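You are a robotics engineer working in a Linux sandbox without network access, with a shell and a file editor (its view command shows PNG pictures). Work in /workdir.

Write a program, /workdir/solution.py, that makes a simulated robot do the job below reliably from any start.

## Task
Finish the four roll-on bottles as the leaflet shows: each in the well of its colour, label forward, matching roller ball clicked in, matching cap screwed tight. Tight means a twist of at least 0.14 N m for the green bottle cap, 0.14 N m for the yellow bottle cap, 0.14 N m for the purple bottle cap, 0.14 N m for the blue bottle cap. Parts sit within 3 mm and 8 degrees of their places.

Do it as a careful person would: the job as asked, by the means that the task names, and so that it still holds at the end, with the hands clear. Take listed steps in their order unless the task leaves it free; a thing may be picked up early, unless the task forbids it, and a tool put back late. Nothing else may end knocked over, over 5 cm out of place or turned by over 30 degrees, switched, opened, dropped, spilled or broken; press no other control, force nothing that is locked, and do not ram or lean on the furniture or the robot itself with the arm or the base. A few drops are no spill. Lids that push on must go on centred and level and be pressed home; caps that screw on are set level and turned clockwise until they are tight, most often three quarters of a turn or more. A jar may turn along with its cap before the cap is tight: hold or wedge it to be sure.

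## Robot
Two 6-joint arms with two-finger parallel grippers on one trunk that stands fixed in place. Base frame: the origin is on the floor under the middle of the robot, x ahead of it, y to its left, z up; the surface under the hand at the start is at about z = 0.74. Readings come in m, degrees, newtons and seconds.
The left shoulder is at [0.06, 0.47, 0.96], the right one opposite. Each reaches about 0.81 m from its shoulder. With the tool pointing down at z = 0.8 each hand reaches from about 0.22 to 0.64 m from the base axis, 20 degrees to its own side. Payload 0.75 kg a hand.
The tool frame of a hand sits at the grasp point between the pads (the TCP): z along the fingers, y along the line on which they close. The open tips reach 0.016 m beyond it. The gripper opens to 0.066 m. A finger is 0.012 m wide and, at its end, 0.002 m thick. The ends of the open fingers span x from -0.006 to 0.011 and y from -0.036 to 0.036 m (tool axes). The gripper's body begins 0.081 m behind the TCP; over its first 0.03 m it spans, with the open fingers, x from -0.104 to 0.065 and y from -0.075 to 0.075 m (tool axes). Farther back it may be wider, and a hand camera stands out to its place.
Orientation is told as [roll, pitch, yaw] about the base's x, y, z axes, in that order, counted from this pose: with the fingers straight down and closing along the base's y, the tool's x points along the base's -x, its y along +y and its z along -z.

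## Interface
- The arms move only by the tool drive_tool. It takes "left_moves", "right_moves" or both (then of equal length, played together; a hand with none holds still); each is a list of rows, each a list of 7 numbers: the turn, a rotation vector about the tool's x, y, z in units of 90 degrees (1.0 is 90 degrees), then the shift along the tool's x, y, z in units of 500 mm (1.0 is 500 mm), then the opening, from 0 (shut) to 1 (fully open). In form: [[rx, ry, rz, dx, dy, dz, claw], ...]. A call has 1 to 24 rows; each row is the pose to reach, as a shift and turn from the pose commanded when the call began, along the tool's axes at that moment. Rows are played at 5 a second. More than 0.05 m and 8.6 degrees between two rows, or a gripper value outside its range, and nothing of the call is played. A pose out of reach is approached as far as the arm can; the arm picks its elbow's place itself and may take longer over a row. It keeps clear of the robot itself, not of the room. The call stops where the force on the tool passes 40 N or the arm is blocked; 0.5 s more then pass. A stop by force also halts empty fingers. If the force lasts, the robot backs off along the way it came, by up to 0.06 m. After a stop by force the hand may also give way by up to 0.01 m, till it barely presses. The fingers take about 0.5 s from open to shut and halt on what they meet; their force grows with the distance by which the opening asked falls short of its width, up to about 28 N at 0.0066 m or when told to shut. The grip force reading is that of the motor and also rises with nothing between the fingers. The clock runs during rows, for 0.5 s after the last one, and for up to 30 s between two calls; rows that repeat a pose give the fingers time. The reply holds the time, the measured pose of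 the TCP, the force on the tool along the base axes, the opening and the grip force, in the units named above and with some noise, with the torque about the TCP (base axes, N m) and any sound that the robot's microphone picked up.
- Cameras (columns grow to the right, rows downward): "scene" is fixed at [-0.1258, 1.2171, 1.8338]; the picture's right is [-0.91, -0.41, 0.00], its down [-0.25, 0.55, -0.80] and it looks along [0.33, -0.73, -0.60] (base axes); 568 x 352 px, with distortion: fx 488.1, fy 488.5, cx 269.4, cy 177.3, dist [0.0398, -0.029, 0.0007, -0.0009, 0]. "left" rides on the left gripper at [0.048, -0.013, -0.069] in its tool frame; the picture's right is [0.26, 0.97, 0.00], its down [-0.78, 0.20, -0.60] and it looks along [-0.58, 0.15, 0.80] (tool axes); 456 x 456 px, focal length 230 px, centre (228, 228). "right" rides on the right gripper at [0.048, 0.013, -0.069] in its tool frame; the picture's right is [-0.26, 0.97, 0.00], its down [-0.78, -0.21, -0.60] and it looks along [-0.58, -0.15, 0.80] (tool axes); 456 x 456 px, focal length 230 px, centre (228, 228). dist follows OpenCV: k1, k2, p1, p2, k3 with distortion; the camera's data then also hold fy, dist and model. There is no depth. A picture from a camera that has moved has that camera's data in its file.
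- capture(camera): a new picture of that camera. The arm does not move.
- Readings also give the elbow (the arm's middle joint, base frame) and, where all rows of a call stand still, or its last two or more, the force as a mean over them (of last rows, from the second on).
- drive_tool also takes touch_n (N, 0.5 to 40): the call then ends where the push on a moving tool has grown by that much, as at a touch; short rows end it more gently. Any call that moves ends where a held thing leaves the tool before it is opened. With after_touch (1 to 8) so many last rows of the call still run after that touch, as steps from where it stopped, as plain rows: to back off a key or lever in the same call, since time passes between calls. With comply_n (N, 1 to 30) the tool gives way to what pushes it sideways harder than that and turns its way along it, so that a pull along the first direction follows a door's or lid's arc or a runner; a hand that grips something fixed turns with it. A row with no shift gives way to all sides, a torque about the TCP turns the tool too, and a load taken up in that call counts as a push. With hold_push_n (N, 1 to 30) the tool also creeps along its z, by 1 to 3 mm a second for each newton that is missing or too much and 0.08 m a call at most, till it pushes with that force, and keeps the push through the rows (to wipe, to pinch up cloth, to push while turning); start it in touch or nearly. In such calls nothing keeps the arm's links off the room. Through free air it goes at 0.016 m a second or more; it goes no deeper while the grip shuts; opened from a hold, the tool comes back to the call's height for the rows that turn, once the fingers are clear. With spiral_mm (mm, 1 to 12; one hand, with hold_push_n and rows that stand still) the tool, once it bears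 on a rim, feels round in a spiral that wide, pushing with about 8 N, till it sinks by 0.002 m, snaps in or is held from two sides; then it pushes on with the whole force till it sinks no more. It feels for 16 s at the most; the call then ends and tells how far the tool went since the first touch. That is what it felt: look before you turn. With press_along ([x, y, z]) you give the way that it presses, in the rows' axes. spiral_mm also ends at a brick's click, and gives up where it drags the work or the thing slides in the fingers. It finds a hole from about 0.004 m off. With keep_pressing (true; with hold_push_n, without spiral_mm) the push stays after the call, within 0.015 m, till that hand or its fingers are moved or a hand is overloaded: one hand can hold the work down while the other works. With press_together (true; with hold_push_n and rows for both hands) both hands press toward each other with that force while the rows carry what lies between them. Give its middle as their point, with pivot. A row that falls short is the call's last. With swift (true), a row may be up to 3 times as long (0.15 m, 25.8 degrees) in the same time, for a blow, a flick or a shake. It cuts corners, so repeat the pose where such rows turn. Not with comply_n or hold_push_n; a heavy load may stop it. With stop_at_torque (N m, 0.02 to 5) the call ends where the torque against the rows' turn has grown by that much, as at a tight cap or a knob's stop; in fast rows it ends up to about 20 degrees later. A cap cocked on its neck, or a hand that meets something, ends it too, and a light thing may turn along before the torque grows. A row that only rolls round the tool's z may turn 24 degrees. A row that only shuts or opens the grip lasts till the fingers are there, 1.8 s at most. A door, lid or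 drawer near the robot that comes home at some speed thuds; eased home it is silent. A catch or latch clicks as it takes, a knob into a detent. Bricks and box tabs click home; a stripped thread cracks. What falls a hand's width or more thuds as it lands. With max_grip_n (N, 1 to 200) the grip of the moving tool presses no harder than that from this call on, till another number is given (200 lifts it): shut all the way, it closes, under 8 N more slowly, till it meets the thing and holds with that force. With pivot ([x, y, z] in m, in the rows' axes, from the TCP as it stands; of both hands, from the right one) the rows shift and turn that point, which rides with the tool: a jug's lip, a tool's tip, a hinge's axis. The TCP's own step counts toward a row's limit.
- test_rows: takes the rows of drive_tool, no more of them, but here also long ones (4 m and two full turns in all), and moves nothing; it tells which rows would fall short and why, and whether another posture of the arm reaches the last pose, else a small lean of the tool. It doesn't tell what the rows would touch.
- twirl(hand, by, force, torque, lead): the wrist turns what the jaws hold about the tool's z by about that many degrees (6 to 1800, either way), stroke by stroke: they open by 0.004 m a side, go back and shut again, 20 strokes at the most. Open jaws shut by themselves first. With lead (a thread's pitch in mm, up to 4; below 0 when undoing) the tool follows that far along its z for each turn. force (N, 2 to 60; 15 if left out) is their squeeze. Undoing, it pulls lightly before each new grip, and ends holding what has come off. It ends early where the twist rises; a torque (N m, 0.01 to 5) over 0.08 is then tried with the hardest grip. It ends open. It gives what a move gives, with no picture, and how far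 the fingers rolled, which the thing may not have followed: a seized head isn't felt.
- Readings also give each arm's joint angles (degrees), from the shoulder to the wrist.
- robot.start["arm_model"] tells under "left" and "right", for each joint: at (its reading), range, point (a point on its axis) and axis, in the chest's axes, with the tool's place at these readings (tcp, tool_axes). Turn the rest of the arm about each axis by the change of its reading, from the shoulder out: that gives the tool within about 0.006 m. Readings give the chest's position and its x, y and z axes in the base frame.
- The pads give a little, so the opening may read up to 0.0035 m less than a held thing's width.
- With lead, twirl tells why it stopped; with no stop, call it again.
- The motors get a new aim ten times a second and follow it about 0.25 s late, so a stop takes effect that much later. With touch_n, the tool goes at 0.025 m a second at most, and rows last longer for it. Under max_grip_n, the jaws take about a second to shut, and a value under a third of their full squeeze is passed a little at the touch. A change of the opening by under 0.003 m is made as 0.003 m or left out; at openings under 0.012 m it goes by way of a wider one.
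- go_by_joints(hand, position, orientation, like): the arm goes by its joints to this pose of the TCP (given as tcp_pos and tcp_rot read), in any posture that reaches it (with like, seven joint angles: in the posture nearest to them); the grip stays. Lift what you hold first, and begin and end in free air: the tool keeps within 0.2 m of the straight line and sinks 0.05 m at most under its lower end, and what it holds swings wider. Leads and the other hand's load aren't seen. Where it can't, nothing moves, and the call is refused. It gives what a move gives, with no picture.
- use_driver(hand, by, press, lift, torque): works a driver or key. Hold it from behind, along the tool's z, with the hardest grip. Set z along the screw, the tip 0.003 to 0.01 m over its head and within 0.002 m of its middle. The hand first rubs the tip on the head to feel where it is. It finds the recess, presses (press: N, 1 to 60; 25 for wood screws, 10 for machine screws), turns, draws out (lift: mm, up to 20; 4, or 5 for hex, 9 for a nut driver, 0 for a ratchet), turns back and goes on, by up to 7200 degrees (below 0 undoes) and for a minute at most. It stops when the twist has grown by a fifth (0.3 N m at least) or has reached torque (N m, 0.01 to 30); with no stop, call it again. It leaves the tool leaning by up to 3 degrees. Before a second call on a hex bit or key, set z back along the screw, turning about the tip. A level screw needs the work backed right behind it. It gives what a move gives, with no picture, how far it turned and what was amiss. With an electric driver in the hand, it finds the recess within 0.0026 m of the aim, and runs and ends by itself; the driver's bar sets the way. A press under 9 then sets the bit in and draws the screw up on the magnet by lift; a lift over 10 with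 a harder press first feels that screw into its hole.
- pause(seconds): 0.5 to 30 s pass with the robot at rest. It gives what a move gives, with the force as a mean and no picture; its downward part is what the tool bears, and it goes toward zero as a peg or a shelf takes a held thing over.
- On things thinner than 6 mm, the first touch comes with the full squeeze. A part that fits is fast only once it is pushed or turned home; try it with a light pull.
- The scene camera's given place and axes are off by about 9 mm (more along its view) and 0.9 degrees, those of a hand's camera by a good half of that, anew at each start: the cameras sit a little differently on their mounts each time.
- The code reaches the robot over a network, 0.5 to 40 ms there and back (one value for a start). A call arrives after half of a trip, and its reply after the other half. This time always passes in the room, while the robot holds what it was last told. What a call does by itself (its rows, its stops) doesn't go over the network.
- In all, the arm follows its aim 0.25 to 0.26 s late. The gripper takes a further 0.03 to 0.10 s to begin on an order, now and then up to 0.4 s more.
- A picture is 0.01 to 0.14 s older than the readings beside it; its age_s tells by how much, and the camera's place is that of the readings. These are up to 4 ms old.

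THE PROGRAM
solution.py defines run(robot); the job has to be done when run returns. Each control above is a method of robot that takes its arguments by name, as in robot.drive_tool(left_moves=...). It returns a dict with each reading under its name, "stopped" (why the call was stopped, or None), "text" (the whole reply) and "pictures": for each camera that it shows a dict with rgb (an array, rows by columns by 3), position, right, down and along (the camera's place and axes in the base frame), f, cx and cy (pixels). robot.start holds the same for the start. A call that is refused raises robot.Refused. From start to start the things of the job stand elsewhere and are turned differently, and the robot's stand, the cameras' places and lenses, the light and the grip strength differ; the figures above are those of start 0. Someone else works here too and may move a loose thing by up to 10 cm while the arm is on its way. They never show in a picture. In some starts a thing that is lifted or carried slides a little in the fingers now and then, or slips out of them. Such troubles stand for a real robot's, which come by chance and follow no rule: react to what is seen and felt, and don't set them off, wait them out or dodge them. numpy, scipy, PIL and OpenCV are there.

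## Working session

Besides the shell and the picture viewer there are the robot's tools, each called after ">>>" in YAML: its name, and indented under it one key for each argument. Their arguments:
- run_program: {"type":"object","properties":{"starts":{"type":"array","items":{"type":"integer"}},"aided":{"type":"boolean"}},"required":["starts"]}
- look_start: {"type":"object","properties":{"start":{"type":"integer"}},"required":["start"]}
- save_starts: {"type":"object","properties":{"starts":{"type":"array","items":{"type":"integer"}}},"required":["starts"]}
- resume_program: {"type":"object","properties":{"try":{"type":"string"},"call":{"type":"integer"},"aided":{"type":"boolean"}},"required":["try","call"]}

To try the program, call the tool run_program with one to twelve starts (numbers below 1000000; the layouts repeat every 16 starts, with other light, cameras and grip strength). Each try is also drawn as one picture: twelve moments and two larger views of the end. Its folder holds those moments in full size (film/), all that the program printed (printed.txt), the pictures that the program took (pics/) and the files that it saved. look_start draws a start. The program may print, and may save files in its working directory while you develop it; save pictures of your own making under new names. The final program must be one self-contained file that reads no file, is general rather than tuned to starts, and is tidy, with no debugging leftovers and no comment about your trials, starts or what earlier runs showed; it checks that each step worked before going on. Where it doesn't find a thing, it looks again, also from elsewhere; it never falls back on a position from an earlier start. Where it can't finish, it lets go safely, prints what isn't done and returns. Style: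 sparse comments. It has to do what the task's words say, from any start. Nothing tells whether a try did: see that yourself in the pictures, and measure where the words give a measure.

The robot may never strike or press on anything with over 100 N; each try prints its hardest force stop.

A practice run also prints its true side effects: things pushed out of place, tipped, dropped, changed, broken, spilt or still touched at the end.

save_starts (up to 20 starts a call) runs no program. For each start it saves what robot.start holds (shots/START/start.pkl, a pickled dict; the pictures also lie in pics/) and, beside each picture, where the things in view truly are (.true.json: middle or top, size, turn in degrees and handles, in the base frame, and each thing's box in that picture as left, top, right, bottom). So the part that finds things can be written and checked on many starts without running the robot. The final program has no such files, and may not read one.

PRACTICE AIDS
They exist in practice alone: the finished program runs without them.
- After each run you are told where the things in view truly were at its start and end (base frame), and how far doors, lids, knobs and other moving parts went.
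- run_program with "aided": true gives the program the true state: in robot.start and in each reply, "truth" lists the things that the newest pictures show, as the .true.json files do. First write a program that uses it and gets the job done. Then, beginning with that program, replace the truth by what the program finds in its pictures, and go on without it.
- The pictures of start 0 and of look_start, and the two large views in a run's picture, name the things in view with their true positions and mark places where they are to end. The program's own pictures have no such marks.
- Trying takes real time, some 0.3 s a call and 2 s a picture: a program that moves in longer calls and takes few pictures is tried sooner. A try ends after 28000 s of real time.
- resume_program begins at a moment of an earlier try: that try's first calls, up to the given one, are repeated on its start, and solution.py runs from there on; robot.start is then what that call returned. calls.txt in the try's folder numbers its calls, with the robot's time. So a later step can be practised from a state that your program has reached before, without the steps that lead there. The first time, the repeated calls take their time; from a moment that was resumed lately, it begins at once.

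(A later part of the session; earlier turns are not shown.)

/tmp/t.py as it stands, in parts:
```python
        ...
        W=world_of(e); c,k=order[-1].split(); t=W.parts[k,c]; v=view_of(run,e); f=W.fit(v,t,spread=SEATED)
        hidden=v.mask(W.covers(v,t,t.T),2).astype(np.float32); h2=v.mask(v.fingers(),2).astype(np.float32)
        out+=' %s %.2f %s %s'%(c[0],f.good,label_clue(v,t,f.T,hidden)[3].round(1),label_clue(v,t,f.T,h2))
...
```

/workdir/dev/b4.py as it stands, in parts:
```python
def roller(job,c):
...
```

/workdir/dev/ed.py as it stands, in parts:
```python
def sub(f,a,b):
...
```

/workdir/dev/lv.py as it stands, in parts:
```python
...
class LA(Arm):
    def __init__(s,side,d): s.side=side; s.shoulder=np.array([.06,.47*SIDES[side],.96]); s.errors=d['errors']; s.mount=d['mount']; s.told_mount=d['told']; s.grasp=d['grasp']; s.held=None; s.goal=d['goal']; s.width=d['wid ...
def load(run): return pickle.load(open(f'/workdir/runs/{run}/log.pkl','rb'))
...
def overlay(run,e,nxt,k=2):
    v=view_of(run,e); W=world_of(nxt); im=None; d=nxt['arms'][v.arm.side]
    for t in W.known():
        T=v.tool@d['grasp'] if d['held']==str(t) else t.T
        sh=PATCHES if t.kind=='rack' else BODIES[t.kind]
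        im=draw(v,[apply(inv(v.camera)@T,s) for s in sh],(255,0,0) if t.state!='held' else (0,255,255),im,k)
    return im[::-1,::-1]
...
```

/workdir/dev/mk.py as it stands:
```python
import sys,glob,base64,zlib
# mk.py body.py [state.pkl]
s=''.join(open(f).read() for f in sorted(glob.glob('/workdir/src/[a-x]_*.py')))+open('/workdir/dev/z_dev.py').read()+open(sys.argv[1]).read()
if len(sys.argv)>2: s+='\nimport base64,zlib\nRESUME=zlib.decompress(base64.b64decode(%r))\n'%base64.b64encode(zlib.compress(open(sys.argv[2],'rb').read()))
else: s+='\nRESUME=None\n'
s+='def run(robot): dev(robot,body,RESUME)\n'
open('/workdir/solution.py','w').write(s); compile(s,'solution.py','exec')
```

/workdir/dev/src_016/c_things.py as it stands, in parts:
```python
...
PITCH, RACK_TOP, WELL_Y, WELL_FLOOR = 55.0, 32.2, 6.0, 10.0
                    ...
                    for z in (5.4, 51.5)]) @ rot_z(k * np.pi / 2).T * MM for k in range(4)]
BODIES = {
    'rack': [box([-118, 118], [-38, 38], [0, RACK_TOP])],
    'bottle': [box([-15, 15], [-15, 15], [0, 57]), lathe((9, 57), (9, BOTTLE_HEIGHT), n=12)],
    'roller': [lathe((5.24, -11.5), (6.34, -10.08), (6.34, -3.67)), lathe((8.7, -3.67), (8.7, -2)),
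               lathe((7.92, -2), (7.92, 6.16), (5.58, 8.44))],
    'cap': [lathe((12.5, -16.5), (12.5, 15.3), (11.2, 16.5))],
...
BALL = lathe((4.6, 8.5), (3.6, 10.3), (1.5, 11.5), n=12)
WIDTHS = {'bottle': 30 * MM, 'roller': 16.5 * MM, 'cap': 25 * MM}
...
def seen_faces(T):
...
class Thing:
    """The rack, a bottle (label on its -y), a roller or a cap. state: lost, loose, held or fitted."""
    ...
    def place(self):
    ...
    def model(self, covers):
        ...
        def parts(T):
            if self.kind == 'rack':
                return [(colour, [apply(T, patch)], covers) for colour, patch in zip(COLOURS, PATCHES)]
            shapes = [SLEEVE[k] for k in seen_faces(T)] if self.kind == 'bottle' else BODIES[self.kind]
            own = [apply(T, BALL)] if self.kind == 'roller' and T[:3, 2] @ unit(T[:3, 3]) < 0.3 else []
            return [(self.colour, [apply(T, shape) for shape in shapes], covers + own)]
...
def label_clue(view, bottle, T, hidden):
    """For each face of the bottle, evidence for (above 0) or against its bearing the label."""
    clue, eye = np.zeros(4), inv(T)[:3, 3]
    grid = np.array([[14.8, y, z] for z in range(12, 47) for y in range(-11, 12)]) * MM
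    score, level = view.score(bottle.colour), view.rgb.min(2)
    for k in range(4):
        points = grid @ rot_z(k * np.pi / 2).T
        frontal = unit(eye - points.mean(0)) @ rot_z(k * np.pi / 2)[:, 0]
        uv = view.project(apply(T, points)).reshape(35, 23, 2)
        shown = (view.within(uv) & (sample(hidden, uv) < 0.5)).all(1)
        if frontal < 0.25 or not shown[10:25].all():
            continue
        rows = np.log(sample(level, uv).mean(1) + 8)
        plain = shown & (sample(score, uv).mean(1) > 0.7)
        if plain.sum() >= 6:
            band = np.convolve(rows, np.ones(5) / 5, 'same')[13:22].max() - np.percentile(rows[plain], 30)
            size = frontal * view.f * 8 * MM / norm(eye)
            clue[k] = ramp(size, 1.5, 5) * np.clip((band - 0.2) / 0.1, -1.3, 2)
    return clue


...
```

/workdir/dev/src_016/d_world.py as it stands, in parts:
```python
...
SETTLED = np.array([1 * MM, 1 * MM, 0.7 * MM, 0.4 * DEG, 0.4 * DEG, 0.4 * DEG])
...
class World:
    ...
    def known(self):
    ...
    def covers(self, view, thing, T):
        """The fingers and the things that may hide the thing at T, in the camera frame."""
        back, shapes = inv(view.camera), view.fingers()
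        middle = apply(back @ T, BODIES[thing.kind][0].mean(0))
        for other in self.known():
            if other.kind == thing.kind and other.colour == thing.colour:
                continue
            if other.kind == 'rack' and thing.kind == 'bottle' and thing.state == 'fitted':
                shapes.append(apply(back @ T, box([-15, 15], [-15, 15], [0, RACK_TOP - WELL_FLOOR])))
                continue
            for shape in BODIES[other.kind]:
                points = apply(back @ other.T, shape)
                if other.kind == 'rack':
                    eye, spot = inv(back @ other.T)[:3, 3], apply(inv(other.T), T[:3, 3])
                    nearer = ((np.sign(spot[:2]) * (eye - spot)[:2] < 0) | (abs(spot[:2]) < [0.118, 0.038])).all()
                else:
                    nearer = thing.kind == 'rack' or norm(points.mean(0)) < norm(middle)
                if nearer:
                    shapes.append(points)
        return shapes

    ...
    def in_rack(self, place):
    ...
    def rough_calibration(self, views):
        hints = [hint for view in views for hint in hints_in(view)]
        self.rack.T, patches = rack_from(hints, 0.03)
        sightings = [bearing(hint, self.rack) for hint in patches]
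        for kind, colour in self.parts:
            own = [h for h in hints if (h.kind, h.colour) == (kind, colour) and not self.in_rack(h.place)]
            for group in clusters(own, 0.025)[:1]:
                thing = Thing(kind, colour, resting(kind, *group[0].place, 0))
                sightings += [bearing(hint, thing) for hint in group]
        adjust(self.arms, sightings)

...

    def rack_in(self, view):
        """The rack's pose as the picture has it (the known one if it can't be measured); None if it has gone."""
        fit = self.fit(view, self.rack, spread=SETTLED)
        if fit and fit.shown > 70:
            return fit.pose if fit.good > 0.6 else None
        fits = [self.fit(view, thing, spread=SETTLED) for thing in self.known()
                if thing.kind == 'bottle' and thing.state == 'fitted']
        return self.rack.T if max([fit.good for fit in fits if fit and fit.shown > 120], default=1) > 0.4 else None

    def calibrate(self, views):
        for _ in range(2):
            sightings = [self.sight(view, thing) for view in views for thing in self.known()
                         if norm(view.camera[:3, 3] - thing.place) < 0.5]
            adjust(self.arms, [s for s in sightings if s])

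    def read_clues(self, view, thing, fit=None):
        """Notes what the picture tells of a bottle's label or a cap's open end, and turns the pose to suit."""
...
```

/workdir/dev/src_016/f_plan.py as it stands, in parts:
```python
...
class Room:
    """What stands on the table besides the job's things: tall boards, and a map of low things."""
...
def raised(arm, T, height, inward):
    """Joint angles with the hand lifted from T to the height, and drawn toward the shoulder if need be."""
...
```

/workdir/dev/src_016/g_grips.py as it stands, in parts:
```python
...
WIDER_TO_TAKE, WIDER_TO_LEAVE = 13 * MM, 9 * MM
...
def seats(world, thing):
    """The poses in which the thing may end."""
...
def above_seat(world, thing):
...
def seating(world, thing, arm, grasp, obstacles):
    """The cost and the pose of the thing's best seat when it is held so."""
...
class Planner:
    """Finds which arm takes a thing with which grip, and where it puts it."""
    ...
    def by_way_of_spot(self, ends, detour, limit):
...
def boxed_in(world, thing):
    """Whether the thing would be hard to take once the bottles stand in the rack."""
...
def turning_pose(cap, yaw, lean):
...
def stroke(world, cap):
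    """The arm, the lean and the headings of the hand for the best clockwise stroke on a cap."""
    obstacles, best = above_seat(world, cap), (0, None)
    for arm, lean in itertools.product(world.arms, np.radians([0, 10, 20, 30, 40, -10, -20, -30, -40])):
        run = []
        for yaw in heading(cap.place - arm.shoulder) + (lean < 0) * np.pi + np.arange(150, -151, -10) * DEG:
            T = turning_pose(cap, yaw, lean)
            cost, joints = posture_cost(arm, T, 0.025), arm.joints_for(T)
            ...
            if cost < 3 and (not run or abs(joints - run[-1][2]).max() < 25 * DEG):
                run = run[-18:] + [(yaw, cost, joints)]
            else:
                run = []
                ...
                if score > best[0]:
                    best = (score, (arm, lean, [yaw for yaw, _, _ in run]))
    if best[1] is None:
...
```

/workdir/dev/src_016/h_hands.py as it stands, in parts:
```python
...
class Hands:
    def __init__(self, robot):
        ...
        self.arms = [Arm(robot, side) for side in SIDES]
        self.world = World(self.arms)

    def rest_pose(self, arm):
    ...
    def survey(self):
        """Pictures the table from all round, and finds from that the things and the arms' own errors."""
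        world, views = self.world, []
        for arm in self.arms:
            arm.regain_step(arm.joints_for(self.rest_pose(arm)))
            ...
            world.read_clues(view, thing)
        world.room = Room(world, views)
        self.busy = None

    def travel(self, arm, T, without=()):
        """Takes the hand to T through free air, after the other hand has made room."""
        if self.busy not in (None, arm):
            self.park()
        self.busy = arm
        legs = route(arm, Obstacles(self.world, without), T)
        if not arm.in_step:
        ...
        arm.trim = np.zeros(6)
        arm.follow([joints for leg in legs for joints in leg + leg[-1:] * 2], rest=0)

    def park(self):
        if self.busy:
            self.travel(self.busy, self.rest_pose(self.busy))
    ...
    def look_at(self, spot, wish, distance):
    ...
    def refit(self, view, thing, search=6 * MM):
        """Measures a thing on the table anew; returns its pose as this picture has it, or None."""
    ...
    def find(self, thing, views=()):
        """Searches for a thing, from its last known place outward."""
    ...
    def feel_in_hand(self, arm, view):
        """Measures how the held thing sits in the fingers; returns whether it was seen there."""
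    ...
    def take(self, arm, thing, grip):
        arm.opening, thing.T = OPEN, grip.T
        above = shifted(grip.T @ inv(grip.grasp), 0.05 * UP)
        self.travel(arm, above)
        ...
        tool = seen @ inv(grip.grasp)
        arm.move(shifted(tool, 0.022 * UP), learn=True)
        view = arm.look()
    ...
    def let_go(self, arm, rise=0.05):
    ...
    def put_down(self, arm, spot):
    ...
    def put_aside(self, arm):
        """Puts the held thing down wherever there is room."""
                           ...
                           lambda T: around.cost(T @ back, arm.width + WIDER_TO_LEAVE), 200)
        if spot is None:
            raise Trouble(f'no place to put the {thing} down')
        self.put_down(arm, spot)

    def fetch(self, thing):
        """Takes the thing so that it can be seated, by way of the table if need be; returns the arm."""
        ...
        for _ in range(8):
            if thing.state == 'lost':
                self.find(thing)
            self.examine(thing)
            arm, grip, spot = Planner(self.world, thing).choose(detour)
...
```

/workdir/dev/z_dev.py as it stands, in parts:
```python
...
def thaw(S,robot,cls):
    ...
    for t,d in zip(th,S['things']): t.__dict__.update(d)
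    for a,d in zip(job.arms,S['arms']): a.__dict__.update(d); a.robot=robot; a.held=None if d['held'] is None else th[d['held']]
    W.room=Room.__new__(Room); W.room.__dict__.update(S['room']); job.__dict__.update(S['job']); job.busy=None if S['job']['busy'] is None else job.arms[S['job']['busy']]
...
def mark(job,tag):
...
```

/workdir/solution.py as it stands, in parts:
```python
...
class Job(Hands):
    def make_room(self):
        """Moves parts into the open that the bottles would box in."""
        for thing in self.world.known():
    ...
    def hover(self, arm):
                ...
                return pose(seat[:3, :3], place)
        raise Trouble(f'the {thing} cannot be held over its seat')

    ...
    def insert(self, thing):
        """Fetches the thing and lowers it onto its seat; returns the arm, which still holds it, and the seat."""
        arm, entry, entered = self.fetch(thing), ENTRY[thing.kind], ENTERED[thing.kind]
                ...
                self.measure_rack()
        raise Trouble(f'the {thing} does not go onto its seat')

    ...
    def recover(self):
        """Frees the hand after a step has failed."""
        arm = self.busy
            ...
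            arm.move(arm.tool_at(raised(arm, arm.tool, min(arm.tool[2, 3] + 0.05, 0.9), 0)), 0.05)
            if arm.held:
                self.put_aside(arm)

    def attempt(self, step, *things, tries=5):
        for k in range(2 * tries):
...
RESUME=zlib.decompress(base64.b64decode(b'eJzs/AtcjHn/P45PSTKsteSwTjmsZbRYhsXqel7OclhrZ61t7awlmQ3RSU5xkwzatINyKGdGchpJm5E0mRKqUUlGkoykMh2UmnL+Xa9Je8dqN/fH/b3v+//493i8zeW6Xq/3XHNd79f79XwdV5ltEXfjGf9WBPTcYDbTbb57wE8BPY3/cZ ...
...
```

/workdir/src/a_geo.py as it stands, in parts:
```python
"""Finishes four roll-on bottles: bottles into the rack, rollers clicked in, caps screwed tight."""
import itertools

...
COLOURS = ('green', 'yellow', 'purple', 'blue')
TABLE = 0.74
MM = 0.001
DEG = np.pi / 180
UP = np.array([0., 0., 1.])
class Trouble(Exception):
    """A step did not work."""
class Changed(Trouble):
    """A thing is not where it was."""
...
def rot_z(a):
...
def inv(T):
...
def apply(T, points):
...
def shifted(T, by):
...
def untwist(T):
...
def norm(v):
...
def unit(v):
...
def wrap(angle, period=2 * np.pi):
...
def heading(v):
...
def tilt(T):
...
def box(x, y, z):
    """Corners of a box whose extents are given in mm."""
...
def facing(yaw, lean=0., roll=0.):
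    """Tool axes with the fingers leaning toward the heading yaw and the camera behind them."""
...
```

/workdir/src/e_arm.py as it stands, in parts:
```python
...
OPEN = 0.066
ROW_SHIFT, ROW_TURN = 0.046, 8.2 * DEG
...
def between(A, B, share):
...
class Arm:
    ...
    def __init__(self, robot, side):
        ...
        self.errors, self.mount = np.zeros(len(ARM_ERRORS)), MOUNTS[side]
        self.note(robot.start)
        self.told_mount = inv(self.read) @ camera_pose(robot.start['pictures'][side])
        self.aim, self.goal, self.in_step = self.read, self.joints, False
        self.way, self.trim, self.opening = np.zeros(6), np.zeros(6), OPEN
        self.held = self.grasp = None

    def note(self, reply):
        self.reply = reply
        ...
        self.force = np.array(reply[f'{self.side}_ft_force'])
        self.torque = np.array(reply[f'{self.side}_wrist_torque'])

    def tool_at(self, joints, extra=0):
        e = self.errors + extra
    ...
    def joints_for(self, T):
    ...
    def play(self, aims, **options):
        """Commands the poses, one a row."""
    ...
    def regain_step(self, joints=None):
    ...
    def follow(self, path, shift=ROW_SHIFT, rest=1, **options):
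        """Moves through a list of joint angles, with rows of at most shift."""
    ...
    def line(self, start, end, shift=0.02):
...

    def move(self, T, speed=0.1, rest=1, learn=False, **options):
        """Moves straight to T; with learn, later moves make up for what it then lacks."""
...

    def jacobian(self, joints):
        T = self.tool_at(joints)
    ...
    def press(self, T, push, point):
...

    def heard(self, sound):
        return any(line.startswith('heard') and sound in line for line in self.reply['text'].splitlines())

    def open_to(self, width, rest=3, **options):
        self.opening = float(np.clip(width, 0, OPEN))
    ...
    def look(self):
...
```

View /workdir/v/a.png

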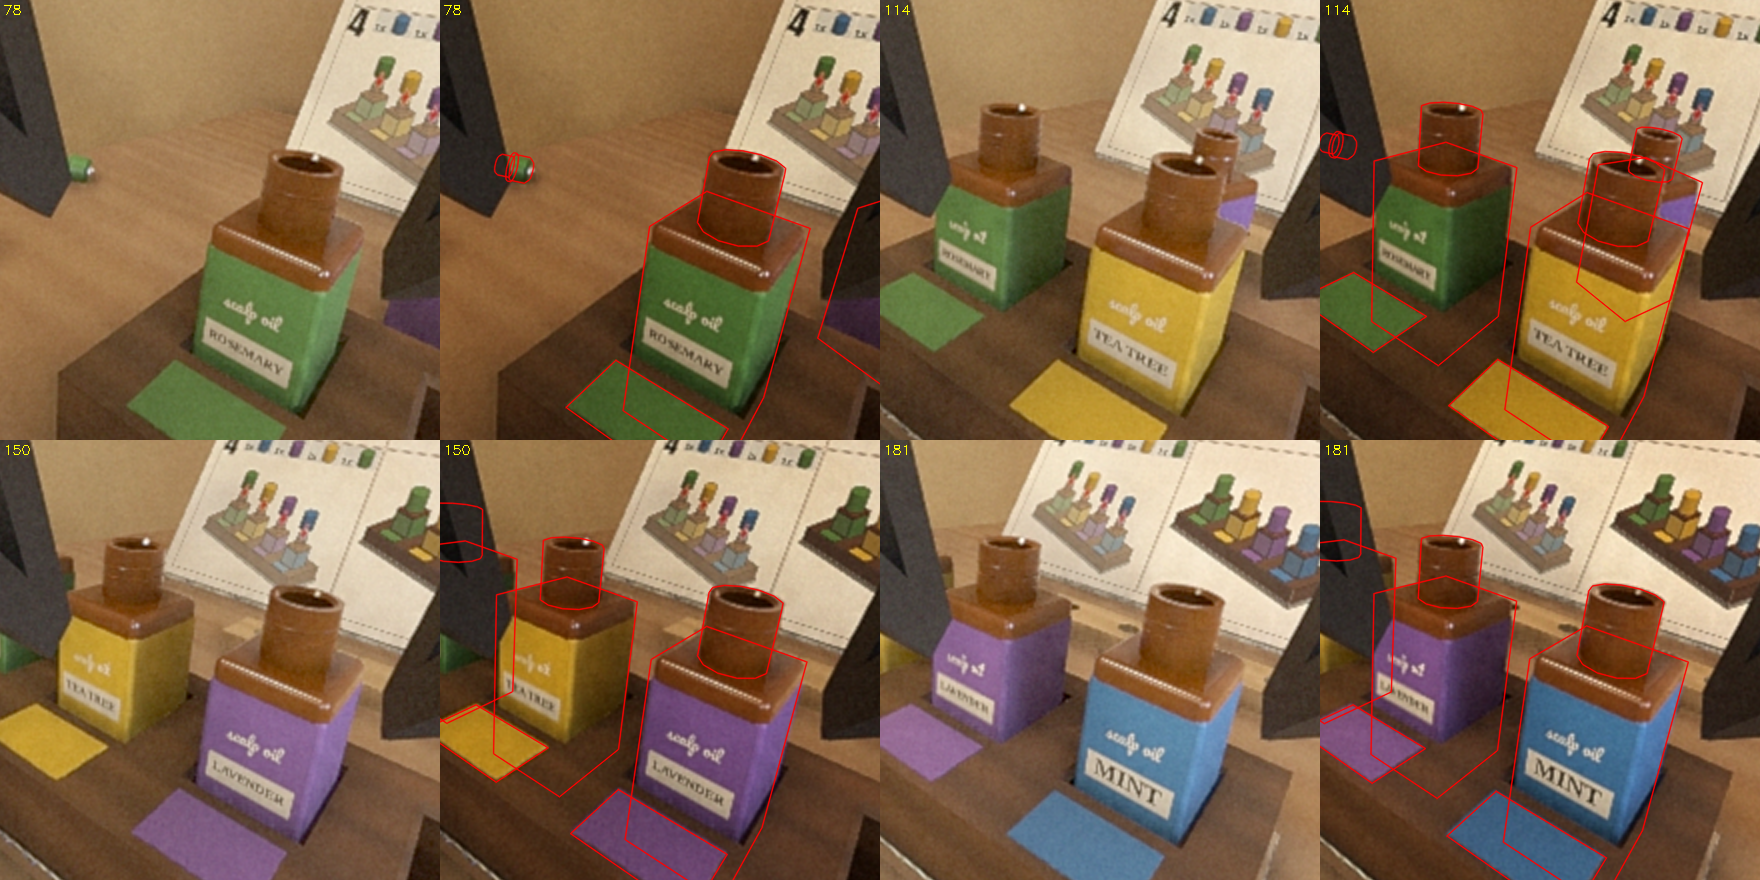

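```bash
cd /workdir; cat > src/i_job.py <<'E'
# ---------------------------------------------------------------- the job

ENTRY = {'bottle': (RACK_TOP - WELL_FLOOR) * MM, 'roller': 7.9 * MM, 'cap': 26 * MM}
ENTERED = {'bottle': 8 * MM, 'roller': 4.3 * MM, 'cap': 5 * MM}
SEATED = np.array([1.5 * MM, 1.5 * MM, 4 * MM, 2 * DEG, 2 * DEG, 3 * DEG])
ASKEW = np.array([4 * MM, 4 * MM, 4 * MM, 10 * DEG, 10 * DEG, 10 * DEG])
THREAD_PITCH, THREAD_LENGTH = 2.7 * MM, 5.4 * MM
CAP_GRIP, TIGHT = 28, 0.2


class Job(Hands):
    def find_all(self):
        views = self.survey()
        missing = [thing for thing in [self.world.rack, *self.world.parts.values()] if thing.state == 'lost']
        for thing in missing:
            self.attempt(self.find, thing, tries=1)
        if self.world.rack.state == 'lost':
            raise Trouble('there is no rack to fill')
        if missing:
            self.world.room = Room(self.world, views)

    def make_room(self):
        """Moves parts into the open that the bottles would box in."""
        for thing in self.world.known():
            if thing.kind in ('roller', 'cap') and boxed_in(self.world, thing):
                planner = Planner(self.world, thing)
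                _, choice = planner.by_way_of_spot(np.zeros(len(planner.later)), 0, np.inf)
                if choice:
                    arm, grip, spot = choice
                    self.take(arm, thing, grip)
                    self.put_down(arm, spot)

    def from_front(self, spot, distance, steep):
        best = unit(steep * UP - self.world.rack.T[:3, 1])
        return self.look_at(spot, lambda eye: 12 * (1 - eye @ best), distance)

    def measure_rack(self):
        """Finds the rack anew, and with it all that it bears."""
        rack, before = self.world.rack, self.world.rack.T
        try:
            view = self.from_front(rack.place + RACK_TOP * MM * UP, 0.18, 2)
            if self.refit(view, rack, 0.02) is None:
                self.find(rack, [view])
        finally:
            rack.state = 'loose'
            for thing in self.world.known():
                if thing.state == 'fitted':
                    thing.T = rack.T @ inv(before) @ thing.T

    def hover(self, arm):
        """Holds the thing over its seat and checks the grip and the rack there; returns the seat."""
        world, thing, measured = self.world, arm.held, False
        for _ in range(5):
            grasp = arm.grasp
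            cost, seat = seating(world, thing, arm, grasp, above_seat(world, thing))
            if cost > 9:
                break
            self.travel(arm, shifted(seat @ inv(grasp), (ENTRY[thing.kind] + 0.024) * UP))
            view = arm.look()
            self.feel_in_hand(arm, view)
            if not measured and world.rack_shift(view, seat[:3, 3]) > 2.5 * MM:
                self.measure_rack()
                measured = True
            elif norm(untwist(inv(grasp) @ arm.grasp)[3:]) < 4 * DEG:
                return seat
        raise Trouble(f'the {thing} cannot be held over its seat')

    def sink(self, arm, seat):
        """Lines the held thing up over its opening and lowers it until it bears on something."""
        tool, entry = seat @ inv(arm.grasp), ENTRY[arm.held.kind]
        for gap in (16, 10, 6, 4):
            arm.move(shifted(tool, (entry + gap * MM) * UP), 0.04, learn=0.5)
            if gap <= 6 and norm((arm.tool @ arm.grasp - seat)[:2, 3]) < 0.7 * MM:
                break
        bearing = max(4.5, arm.force[2] + 2)
        for height in np.arange(entry - MM, -9 * MM, -3.5 * MM):
            arm.move(shifted(tool, height * UP), 0.03)
            if arm.force[2] > bearing:
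                break

    def insert(self, thing):
        """Fetches the thing and lowers it onto its seat; returns the arm, which still holds it, and the seat."""
        arm = self.fetch(thing)
        arm.sounds = ''
        for _ in range(3):
            seat = self.hover(arm)
            self.sink(arm, seat)
            if (arm.tool @ arm.grasp - seat)[2, 3] > ENTERED[thing.kind]:
                arm.seek_hole()
            above = (arm.tool @ arm.grasp - seat)[2, 3]
            if -4 * MM < above < ENTERED[thing.kind] + 1.5 * MM or 'snap' in arm.sounds:
                return arm, seat
            arm.relax()
            arm.move(shifted(arm.tool, (ENTRY[thing.kind] + 0.015 - above) * UP), 0.05)
            self.measure_rack()
        raise Trouble(f'the {thing} does not go onto its seat')

    def leave(self, arm):
        thing = arm.held
        arm.relax()
        try:
            self.let_go(arm)
        finally:
            thing.state, thing.T = 'fitted', seats(self.world, thing)[0]

    def inspect(self, thing):
        """Looks at a fitted thing; returns its pose if it sits wrong, and raises Changed if it lies elsewhere."""
        world = self.world
        for steep in (0.6, 1.2, 0.4):
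            view = self.from_front(thing.middle + 0.01 * UP * (thing.kind == 'bottle'), 0.125, steep)
            if world.rack_shift(view, thing.place) > 1.5 * MM:
                self.measure_rack()
            for spread, search, good in ((SEATED, 0, 0.6), (ASKEW, 0.024, 0.75)):
                fit = world.fit(view, thing, spread=spread, search=search, across=(0.25, 0.25, 1))
                if fit and fit.good > good and fit.seen > 40:
                    seen = Thing(thing.kind, thing.colour, fit.pose)
                    if thing.kind == 'bottle':
                        world.read_clues(view, seen, fit)
                    off = inv(thing.T) @ seen.T
                    wrong = norm(off[:3, 3]) > 4 * MM or tilt(off) > 7 * DEG or thing.kind == 'bottle' and off[0, 0] < 0.9
                    return seen.T if wrong else None
        seat = thing.T
        if self.attempt(self.find, thing, tries=1):
            raise Changed(f'the {thing} has fallen')
        thing.state, thing.T = 'fitted', seat

    def set_on(self, thing):
        """Puts a thing that needs no pressing in its place."""
        self.leave(self.insert(thing)[0])
        wrong = self.inspect(thing)
        if wrong is not None:
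            thing.state, thing.T, thing.clues = 'loose', wrong, [] if thing.kind == 'bottle' else thing.clues
            raise Trouble(f'the {thing} does not sit right')

    def click_in(self, arm, seat):
        for _ in range(3):
            tool = arm.tool
            for push in (10, 14, 19, 24):
                if 'snap' not in arm.sounds:
                    arm.press(tool, push, seat[:3, 3])
            if 'snap' in arm.sounds:
                return
            arm.move(tool, 0.03)
            arm.open_to(arm.width + 6 * MM, 1)
            arm.move(shifted(tool, 2 * MM * UP), 0.03)
            arm.open_to(0, 1)
        raise Trouble(f'the {arm.held} does not click in')

    def twist_cap(self, arm, cap, lean, yaws):
        """One stroke with the cap in the fingers; returns whether the cap withstood it."""
        path, lowest = [], seats(self.world, cap)[0][2, 3] - THREAD_LENGTH
        for before, yaw in zip(yaws, yaws[1:]):
            cap.T = shifted(cap.T, -min(THREAD_PITCH * (before - yaw) / (2 * np.pi), cap.place[2] - lowest) * UP)
            path.append(arm.joints_for(shifted(turning_pose(cap, yaw, lean), -MM * UP)))
        try:
            arm.follow(path, stop_at_torque=TIGHT)
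        except Stopped as stop:
            arm.relax()
            if 'torque' not in str(stop):
                raise
            return True
        return False

    def screw(self, cap):
        """Turns the cap stroke by stroke until it withstands the twist, and again in a new grip."""
        arm, lean, first, last = stroke(self.world, cap)
        width, yaws, withstood = WIDTHS['cap'], np.arange(first, last, -6.8 * DEG), False
        arm.opening = width + WIDER_TO_TAKE
        self.travel(arm, shifted(turning_pose(cap, first, lean), 0.03 * UP))
        fit = self.world.fit(arm.look(), cap, spread=SEATED)
        if fit and fit.shown > 60 and fit.good < 0.3:
            raise Changed(f'the {cap} is not where it was')
        arm.move(shifted(turning_pose(cap, first, lean), 0.015 * UP), learn=0.7)
        for _ in range(int(1000 * DEG / (first - last)) + 3):
            arm.move(turning_pose(cap, first, lean), 0.04, learn=0.5)
            arm.open_to(0, 1, max_grip_n=CAP_GRIP)
            if abs(arm.width - width) > 4 * MM:
                raise Changed(f'the fingers missed the {cap}')
            before, withstood = withstood, self.twist_cap(arm, cap, lean, yaws[:5] if withstood else yaws)
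            arm.open_to(width + WIDER_TO_TAKE, 1)
            if before and withstood:
                arm.move(shifted(arm.tool, 0.04 * UP))
                return
            reached = first + wrap(heading(arm.tool[:3, 1]) - heading(facing(first)[:, 1]) + 150 * DEG) - 150 * DEG
            arm.follow([arm.joints_for(turning_pose(cap, yaw, lean)) for yaw in np.arange(reached, first, 7.5 * DEG)], rest=0)
        raise Trouble(f'the {cap} does not get tight')

    def set_bottle(self, bottle):
        if bottle.state != 'fitted' or self.inspect(bottle) is not None:
            self.set_on(bottle)

    def set_roller(self, roller):
        if roller.state != 'fitted':
            arm, seat = self.insert(roller)
            self.click_in(arm, seat)
            self.leave(arm)
        if self.inspect(roller) is not None:
            raise Trouble(f'the {roller} does not sit right')

    def set_cap(self, cap):
        if cap.state == 'fitted':
            self.inspect(cap)
        else:
            self.set_on(cap)
        self.screw(cap)
        cap.T = shifted(seats(self.world, cap)[0], -THREAD_LENGTH * UP)
        if self.inspect(cap) is not None:
            raise Trouble(f'the {cap} is not screwed home')

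    def recover(self):
        """Frees the hand after a step has failed."""
        arm = self.busy
        if arm:
            arm.relax()
            if not arm.held:
                arm.open_to(max(arm.width, WIDTHS['cap']) + WIDER_TO_LEAVE)
            arm.move(arm.tool_at(raised(arm, arm.tool, min(arm.tool[2, 3] + 0.05, 0.9), 0)), 0.05)
            if arm.held:
                self.put_aside(arm)

    def attempt(self, step, *things, tries=5):
        """Does a step, with the hand freed after each failure; returns whether it worked."""
        for k in range(2 * tries):
            try:
                if k % 2 == 0:
                    step(*things)
                    return True
                self.recover()
            except (Trouble, self.robot.Refused) as trouble:
                print(trouble)
        return False

    def work(self):
        """Does the job in the leaflet's order; returns the parts that are not in place."""
        undone = list(self.world.parts.values())
        if self.attempt(self.find_all, tries=2):
            self.attempt(self.make_room, tries=3)
            for kind, step in (('bottle', self.set_bottle), ('roller', self.set_roller), ('cap', self.set_cap)):
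                for colour in COLOURS:
                    thing = next(thing for thing in undone if thing.colour == colour)
                    if thing.kind == kind and self.attempt(step, thing):
                        undone.remove(thing)
        self.attempt(self.finish, tries=3)
        return undone
E
cat > src/y_main.py <<'E'


def run(robot):
    undone = Job(robot).work()
    print('Not done: ' + ', '.join(map(str, undone)) if undone else 'All four bottles are finished.')
E
cat > /tmp/e.py <<'E'
exec(open('/workdir/dev/ed.py').read())
sub('e_arm.py','''        self.note(robot.start)
''','''        self.sounds = ''
        self.note(robot.start)
''')
sub('e_arm.py','''        self.held = self.grasp = None

    def note''','''        self.held = self.grasp = self.taken_from = None

    def note''')
sub('e_arm.py','''        self.torque = np.array(reply[f'{self.side}_wrist_torque'])
''','''        self.torque = np.array(reply[f'{self.side}_wrist_torque'])
        self.sounds += ''.join(line for line in reply['text'].splitlines() if line.startswith('heard'))
''')
between('e_arm.py',"    def heard(","    def open_to",'''    def relax(self):
        self.move(self.tool, 0.03)

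    def seek_hole(self):
        """Feels round with the held thing, which bears on a rim, until it sinks in."""
        try:
            self.play([self.aim] * 10, hold_push_n=8, spiral_mm=5, press_along=(-self.aim[2, :3]).tolist())
        except Stopped:
            pass

''')
between('e_arm.py',"    def move(self","    def jacobian",'''    def move(self, T, speed=0.1, learn=0.):
        """Moves straight to T; later moves make up for the share learn of what it then lacks."""
        self.follow(self.line(self.tool_at(self.goal), T, speed / 5), min(ROW_SHIFT, 0.4 * speed))
        self.trim = np.clip(self.trim + learn * (self.goal - self.joints), -3 * DEG, 3 * DEG)

''')
s=open('/workdir/src/h_hands.py').read().replace('learn=True','learn=0.6'); open('/workdir/src/h_hands.py','w').write(s)
sub('h_hands.py','''        self.world = World(self.arms)
''','''        self.world, self.busy = World(self.arms), None
''')
sub('h_hands.py','''        world.room = Room(world, views)
        self.busy = None
''','''        world.room = Room(world, views)
        return views
''')
sub('h_hands.py','''        world, views = self.world, []
''','''        self.park()
        world, views = self.world, []
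''')
sub('h_hands.py','''leg + leg[-1:] * 2], rest=0)
''','''leg + leg[-1:] * 2], rest=0)
        if abs(arm.joints - arm.goal).max() > 3 * DEG:
            arm.regain_step()
''')
sub('h_hands.py','''        arm.opening, thing.T = OPEN, grip.T
''','''        if arm.held:
            raise Trouble(f'the {arm.held} is still in the hand')
        arm.opening, arm.taken_from, thing.T = OPEN, grip.T, grip.T
''')
sub('h_hands.py','''        if spot is None:
            raise Trouble(f'no place to put the {thing} down')
        self.put_down(arm, spot)
''','''        self.put_down(arm, arm.taken_from if spot is None else spot)

    def finish(self):
        """Sets down what the hands still hold, and takes them clear."""
        for arm in self.arms:
            if arm.held:
                self.busy = arm
                drop = apply(arm.tool @ arm.grasp, np.vstack(BODIES[arm.held.kind]))[:, 2].min() - TABLE
                with contextlib.suppress(Stopped):
                    arm.follow(arm.line(arm.tool, shifted(arm.tool, -drop * UP)), touch_n=10)
                self.let_go(arm)
        self.park()
''')
sub('h_hands.py','''            if thing.state == 'lost':
                self.find(thing)
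''','''            if thing.state == 'held':
                return next(arm for arm in self.arms if arm.held is thing)
            if thing.state == 'lost':
                self.find(thing)
''')
sub('a_geo.py','import itertools','import contextlib\nimport itertools')
sub('e_arm.py','''        try:
            self.play([self.aim] * 10, hold_push_n=8, spiral_mm=5, press_along=(-self.aim[2, :3]).tolist())
        except Stopped:
            pass
''','''        with contextlib.suppress(Stopped):
            self.play([self.aim] * 10, hold_push_n=8, spiral_mm=5, press_along=(-self.aim[2, :3]).tolist())
''')
between('d_world.py',"    def rack_in(self, view)","    def calibrate",'''    def rack_shift(self, view, place):
        """How far the picture has the rack off its known pose at that place; 0 if it cannot tell."""
        fit = self.fit(view, self.rack, spread=SETTLED)
        if fit and fit.shown > 70:
            return norm((apply(fit.pose @ inv(self.rack.T), place) - place)[:2]) if fit.good > 0.6 else np.inf
        fits = [self.fit(view, thing, spread=SETTLED) for thing in self.known()
                if thing.kind == 'bottle' and thing.state == 'fitted']
        return 0. if max([fit.good for fit in fits if fit and fit.shown > 120], default=1) > 0.4 else np.inf

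''')
sub('d_world.py','''thing.kind == 'bottle' and thing.state == 'fitted':
                shapes.append(apply(back @ T, box([-15, 15], [-15, 15], [0, RACK_TOP - WELL_FLOOR])))
''','''thing.kind == 'bottle' and self.in_rack(T[:3, 3]):
                sunk = back @ shifted(T, (TABLE - T[2, 3]) * UP)
                shapes += [apply(sunk, WELL_WALLS[k]) for k in seen_faces(sunk)]
''')
sub('d_world.py','''        sightings = [bearing(hint, self.rack) for hint in patches]
''','''        if self.rack.T is None:
            raise Trouble('the rack is not in sight')
        sightings = [bearing(hint, self.rack) for hint in patches]
''')
sub('c_things.py',"BODIES = {","WELL_WALLS = [box([15.5], [-17, 17], [0, RACK_TOP]) @ rot_z(k * np.pi / 2).T for k in range(4)]\nBODIES = {")
sub('c_things.py',"not shown[10:25].all()","not shown[13:25].all()")
sub('c_things.py','''            own = [apply(T, BALL)]''','''            if self.kind == 'roller' and self.state == 'fitted':
                shapes = shapes[1:]
            own = [apply(T, BALL)]''')
sub('g_grips.py','''"""The arm, the lean and the headings of the hand for the best clockwise stroke on a cap."""''','''"""The arm, the lean and the hand's first and last heading for the best clockwise stroke on a cap."""''')
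sub('g_grips.py',"run = run[-18:] + [(yaw, cost, joints)]","run = run[-16:] + [(yaw, cost, joints)]")
sub('g_grips.py',"(arm, lean, [yaw for yaw, _, _ in run])","(arm, lean, run[0][0], yaw)")
E
python3 /tmp/e.py
cat > dev/b9.py <<'E'

def body(job):
    for name in ('find_all','set_bottle','set_roller','set_cap','make_room'):
        def wrap_(f,name=name):
            def g(*a):
                r=f(*a); mark(job,name+' '+' '.join(map(str,a))); return r
            return g
        setattr(job,name,wrap_(getattr(job,name)))
    if RESUME:
        job.find_all=job.make_room=lambda:None
        for name in ('set_bottle','set_roller','set_cap'):
            def wrap2(f,done=[t for t in job.world.parts.values() if t.state=='fitted']): return lambda t: None if t in done else f(t)
            setattr(job,name,wrap2(getattr(job,name)))
    print('undone',[str(t) for t in job.work()])
E
sed -i "s/a.robot=robot; a.held=None if/a.robot=robot; a.sounds=''; a.held=None if/" dev/z_dev.py
sed -i "s/d=nxt\['arms'\]/d=nxt['arms']/; s/s.held=None; s.goal/s.held=None; s.sounds=''; s.goal/" dev/lv.py; cat dev/off.py | head -20
python3 dev/mk.py dev/b9.py; python3 dev/t40.py 016_start34; sed -i 's/h2=v.mask(v.fingers(),2)/h2=v.mask(v.fingers(),2)/' /tmp/t.py; python3 /tmp/t.py
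```

```text
import pickle,sys,glob,time,json
sys.path.insert(0,'/workdir/dev')
from ml import montage
for f in sorted(glob.glob('/workdir/src/[a-y]_*.py')): exec(compile(open(f).read(),f,'exec'))
np.set_printoptions(precision=2,suppress=True,linewidth=220)
def draw(view,shapes,col=(255,0,0),im=None,k=3):
    if im is None: im=cv2.resize(view.rgb.astype('u1'),None,fx=k,fy=k,interpolation=cv2.INTER_CUBIC)
    for X in shapes:
        if X[:,2].min()>.002: cv2.polylines(im,[np.round(((Hull(view,X).uv+.5)*k-.5)*16).astype(np.int32)],True,col,1,cv2.LINE_AA,4)
    return im
NAME={'bottle':'%s roll-on bottle','cap':'%s bottle cap','roller':'%s roller ball insert'}
def tname(t): return 'bottle rack' if t.kind=='rack' else NAME[t.kind]%t.colour
STARTS=[0,1,2,3,5,6,7,9,10,12,14,15]
def told(p): return pose(Rotation.from_matrix(np.column_stack([p['right'],p['down'],p['along']])).as_matrix(),p['position'])
class FakeArm:
    def __init__(s,side,start):
        s.side=side; s.shoulder=np.array([.06,.47*SIDES[side],.96]); s.mount=MOUNTS[side]; s.errors=np.zeros(18)
        rd=pose(Rotation.from_euler('xyz',start[side+'_tcp_rot'],degrees=True).as_matrix()@DOWN,start[side+'_tcp_pos']); s.told=inv(rd)@told(start['pictures'][side])
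    def tool_at(s,q,extra=0):
        e=s.errors+extra
016_start34
  78 green bottle elev 37 d 130 good 0.90 seen 164/182 [-0.1 -0.3  0.4] [ 0.  -0.   0.1] | bottle 0.90 164 [-0.1 -0.3  0.4]
  114 yellow bottle elev 37 d 132 good 0.92 seen 163/176 [ 0.8 -0.5  0.8] [0.2 0.2 0.3] | bottle 0.92 163 [ 0.8 -0.5  0.8]
  150 purple bottle elev 36 d 133 good 0.91 seen 159/174 [ 0.7 -0.8  0.8] [ 0.2  0.1 -0.2] | bottle 0.91 159 [ 0.7 -0.8  0.8]
  181 blue bottle elev 36 d 131 good 0.87 seen 156/180 [ 0.4 -0.3  0.8] [-0.   0.2  0.1] | bottle 0.87 156 [ 0.4 -0.3  0.8]
  208 green roller elev 33 d 125 good 0.91 seen 84/92 [-0.3  0.3  0.1] [ 0.5  0.1 -0.3] | bottle 0.96 135 [-0.1 -0.7  0.9]
  210 green roller elev 48 d 126 good 0.75 seen 57/76 [-0.2  0.4  0.4] [ 0.3  0.1 -0. ] | bottle 0.96 100 [-0.1 -0.3  0.5]
  241 yellow roller elev 33 d 126 good 0.93 seen 85/92 [-0.5 -0.3  1.1] [-0.4 -0.4 -0.1] | bottle 0.96 135 [ 0.4 -0.4  1.4]
  243 yellow roller elev 48 d 125 good 0.75 seen 60/80 [-0.6 -0.3  1.2] [ 0.1  0.1 -0.1] | bottle 0.95 100 [ 0.4 -0.3  1.3]
  269 purple roller elev 33 d 125 good 0.92 seen 87/94 [-0.9  0.2  0.1] [ 0.2 -0.  -0. ] | bottle 0.96 129 [-0.1 -1.   0.7]
  271 purple roller elev 33 d 124 good 0.93 seen 87/94 [-0.8  0.3  0.1] [ 0.3  0.3 -0. ] | bottle 0.97 133 [-0.  -0.8  0.8]
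  297 blue roller elev 34 d 127 good 0.94 seen 87/92 [-0.  -0.3  0.7] [ 0.3  0.2 -0.1] | bottle 0.95 134 [ 0.6 -0.2  1.6]
  350 green cap elev 33 d 127 good 0.93 seen 208/224 [ 0.5 -0.1  1.6] [-0.   0.   0.8] | bottle 0.95 131 [ 0.3 -0.5  1.5]
  438 green cap elev 34 d 126 good 0.92 seen 169/184 [0.1 1.2 0.4] [0.1 0.5 0.1] | bottle 0.96 134 [-0.9 -0.6  1.4]
  476 yellow cap elev 34 d 124 good 0.93 seen 212/228 [0.7 1.9 1.4] [-0.  -0.   0.6] | bottle 0.96 134 [-1.3 -0.3  1.6]
  480 yellow cap elev 49 d 124 good 0.97 seen 145/150 [0.5 0.4 1.3] [-0.1  0.2  0.3] | bottle 0.96 100 [-0.1 -0.2  0.9]
  558 yellow cap elev 34 d 126 good 0.95 seen 171/180 [-0.4  0.6  0.7] [-0.2  0.   0.1] | bottle 0.80 136 [-0.4 -0.9  1.1]
  590 purple cap elev 33 d 126 good 0.94 seen 207/220 [-0.2  0.8  1.1] [0. 0. 0.] | bottle 0.97 130 [-0.8 -0.9  0.9]
  728 blue cap elev 32 d 127 good 0.92 seen 206/224 [-0.4  0.6  1. ] [0.  0.4 0.5] | bottle 0.97 128 [-0.5 -1.   0.7]
  775 blue cap elev 32 d 128 good 0.94 seen 171/182 [-0.5 -0.1 -0.1] [0.1 0.3 0.1] | bottle 0.96 125 [ 0.1 -1.   0.6]
 g 0.95 2.0 [0. 0. 0. 2.] y 0.92 2.0 [0. 0. 0. 2.] p 0.93 2.0 [0. 0. 0. 2.] b 0.98 2.0 [0. 0. 0. 2.]
 g 0.87 2.0 [0. 0. 0. 2.] p 0.97 2.0 [0. 0. 0. 2.] b 0.95 2.0 [0. 0. 0. 2.]
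 g 0.90 2.0 [0. 0. 0. 2.] y 0.92 2.0 [0. 0. 0. 2.] p 0.91 2.0 [0. 0. 0. 2.] b 0.87 2.0 [0. 0. 0. 2.]
 g 0.94 0.0 [0. 0. 0. 2.] g 0.97 2.0 [0. 0. 0. 2.] y 0.89 2.0 [0. 0. 0. 2.] p 0.96 2.0 [0. 0. 0. 2.] b 0.98 2.0 [0. 0. 0. 2.]
 g 0.96 2.0 [0. 0. 0. 2.] y 0.91 2.0 [0. 0. 0. 2.] p 0.96 2.0 [0. 0. 0. 2.] b 0.96 2.0 [0. 0. 0. 2.]
 g 0.97 2.0 [0. 0. 0. 2.] y 0.98 2.0 [0. 0. 0. 2.] p 0.96 2.0 [0. 0. 0. 2.] b 0.97 2.0 [0. 0. 0. 2.]
 g 0.91 2.0 [0. 0. 0. 2.] y 0.92 2.0 [0. 0. 0. 2.] p 0.91 2.0 [0. 0. 0. 2.] b 0.66 2.0 [0. 0. 0. 2.]
 g 0.97 2.0 [0. 0. 0. 2.] y 0.96 2.0 [0. 0. 0. 2.] p 0.97 2.0 [0. 0. 0. 2.] b 0.96 2.0 [0. 0. 0. 2.]
```

```bash
cd /workdir; python3 dev/mk.py dev/b9.py runs/016_start36/state_361.pkl
```

```text
(no output)
```

>>> resume_program:
  try: "016_start36"
  call: 361
  aided: true

```text
start 36: the program ran to its end; ended at 1156 s after 350 calls; force stops 0; side effects: none; picture: runs/018_start36/film.png
truly, at the start (base frame, m): bottle rack middle [0.441, 0.044, 0.756], turned -89.0 degrees; green roll-on bottle middle [0.543, 0.237, 0.777], turned -94.0 degrees; yellow roll-on bottle middle [0.524, 0.148, 0.777], turned 178.0 degrees; purple roll-on bottle middle [0.426, 0.211, 0.777], turned -79.0 degrees; blue roll-on bottle middle [0.442, 0.306, 0.777], turned -58.0 degrees; green roller ball insert middle [0.358, 0.253, 0.748], turned 155.0 degrees; green bottle cap middle [0.503, -0.119, 0.752], turned 161.0 degrees; yellow roller ball insert middle [0.492, -0.164, 0.749], turned 96.0 degrees; yellow bottle cap middle [0.309, 0.197, 0.752], turned -56.0 degrees; purple roller ball insert middle [0.446, -0.188, 0.749], turned -93.0 degrees; purple bottle cap middle [0.342, -0.155, 0.752], turned -100.0 degrees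; blue roller ball insert middle [0.349, 0.044, 0.748], turned -103.0 degrees; blue bottle cap middle [0.582, -0.133, 0.752], turned -180.0 degrees; warmer chimney middle [0.34, -0.32, 0.767], turned -90.0 degrees; brass collar middle [0.435, -0.285, 0.747], turned -90.0 degrees; roller holder middle [0.575, 0.06, 0.746], turned -90.0 degrees
truly, at the end (base frame, m): bottle rack middle [0.441, 0.044, 0.756], turned -89.0 degrees; green roll-on bottle middle [0.445, 0.127, 0.787], turned -87.0 degrees; yellow roll-on bottle middle [0.446, 0.072, 0.787], turned -87.0 degrees; purple roll-on bottle middle [0.447, 0.017, 0.787], turned -88.0 degrees; blue roll-on bottle middle [0.448, -0.038, 0.787], turned -88.0 degrees; green bottle cap middle [0.445, 0.127, 0.825], turned -159.0 degrees; yellow bottle cap middle [0.446, 0.072, 0.825], turned -178.0 degrees; purple bottle cap middle [0.447, 0.017, 0.825], turned -179.0 degrees; blue roller ball insert middle [0.448, -0.038, 0.828], turned -174.0 degrees; blue bottle cap middle [0.448, -0.038, 0.825], turned -163.0 degrees; tea light middle [0.33, -0.41, 0.748], turned -90.0 degrees; warmer chimney middle [0.34, -0.32, 0.767], turned -90.0 degrees; warmer base middle [0.45, -0.39, 0.747], turned -90.0 degrees; melting cup middle [0.54, -0.315, 0.762], turned -90.0 degrees; melting cup lid middle [0.565, -0.41, 0.755], turned -90.0 degrees
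=gc 450 =yc 541 =pc 620 =bc 710 undone []
```

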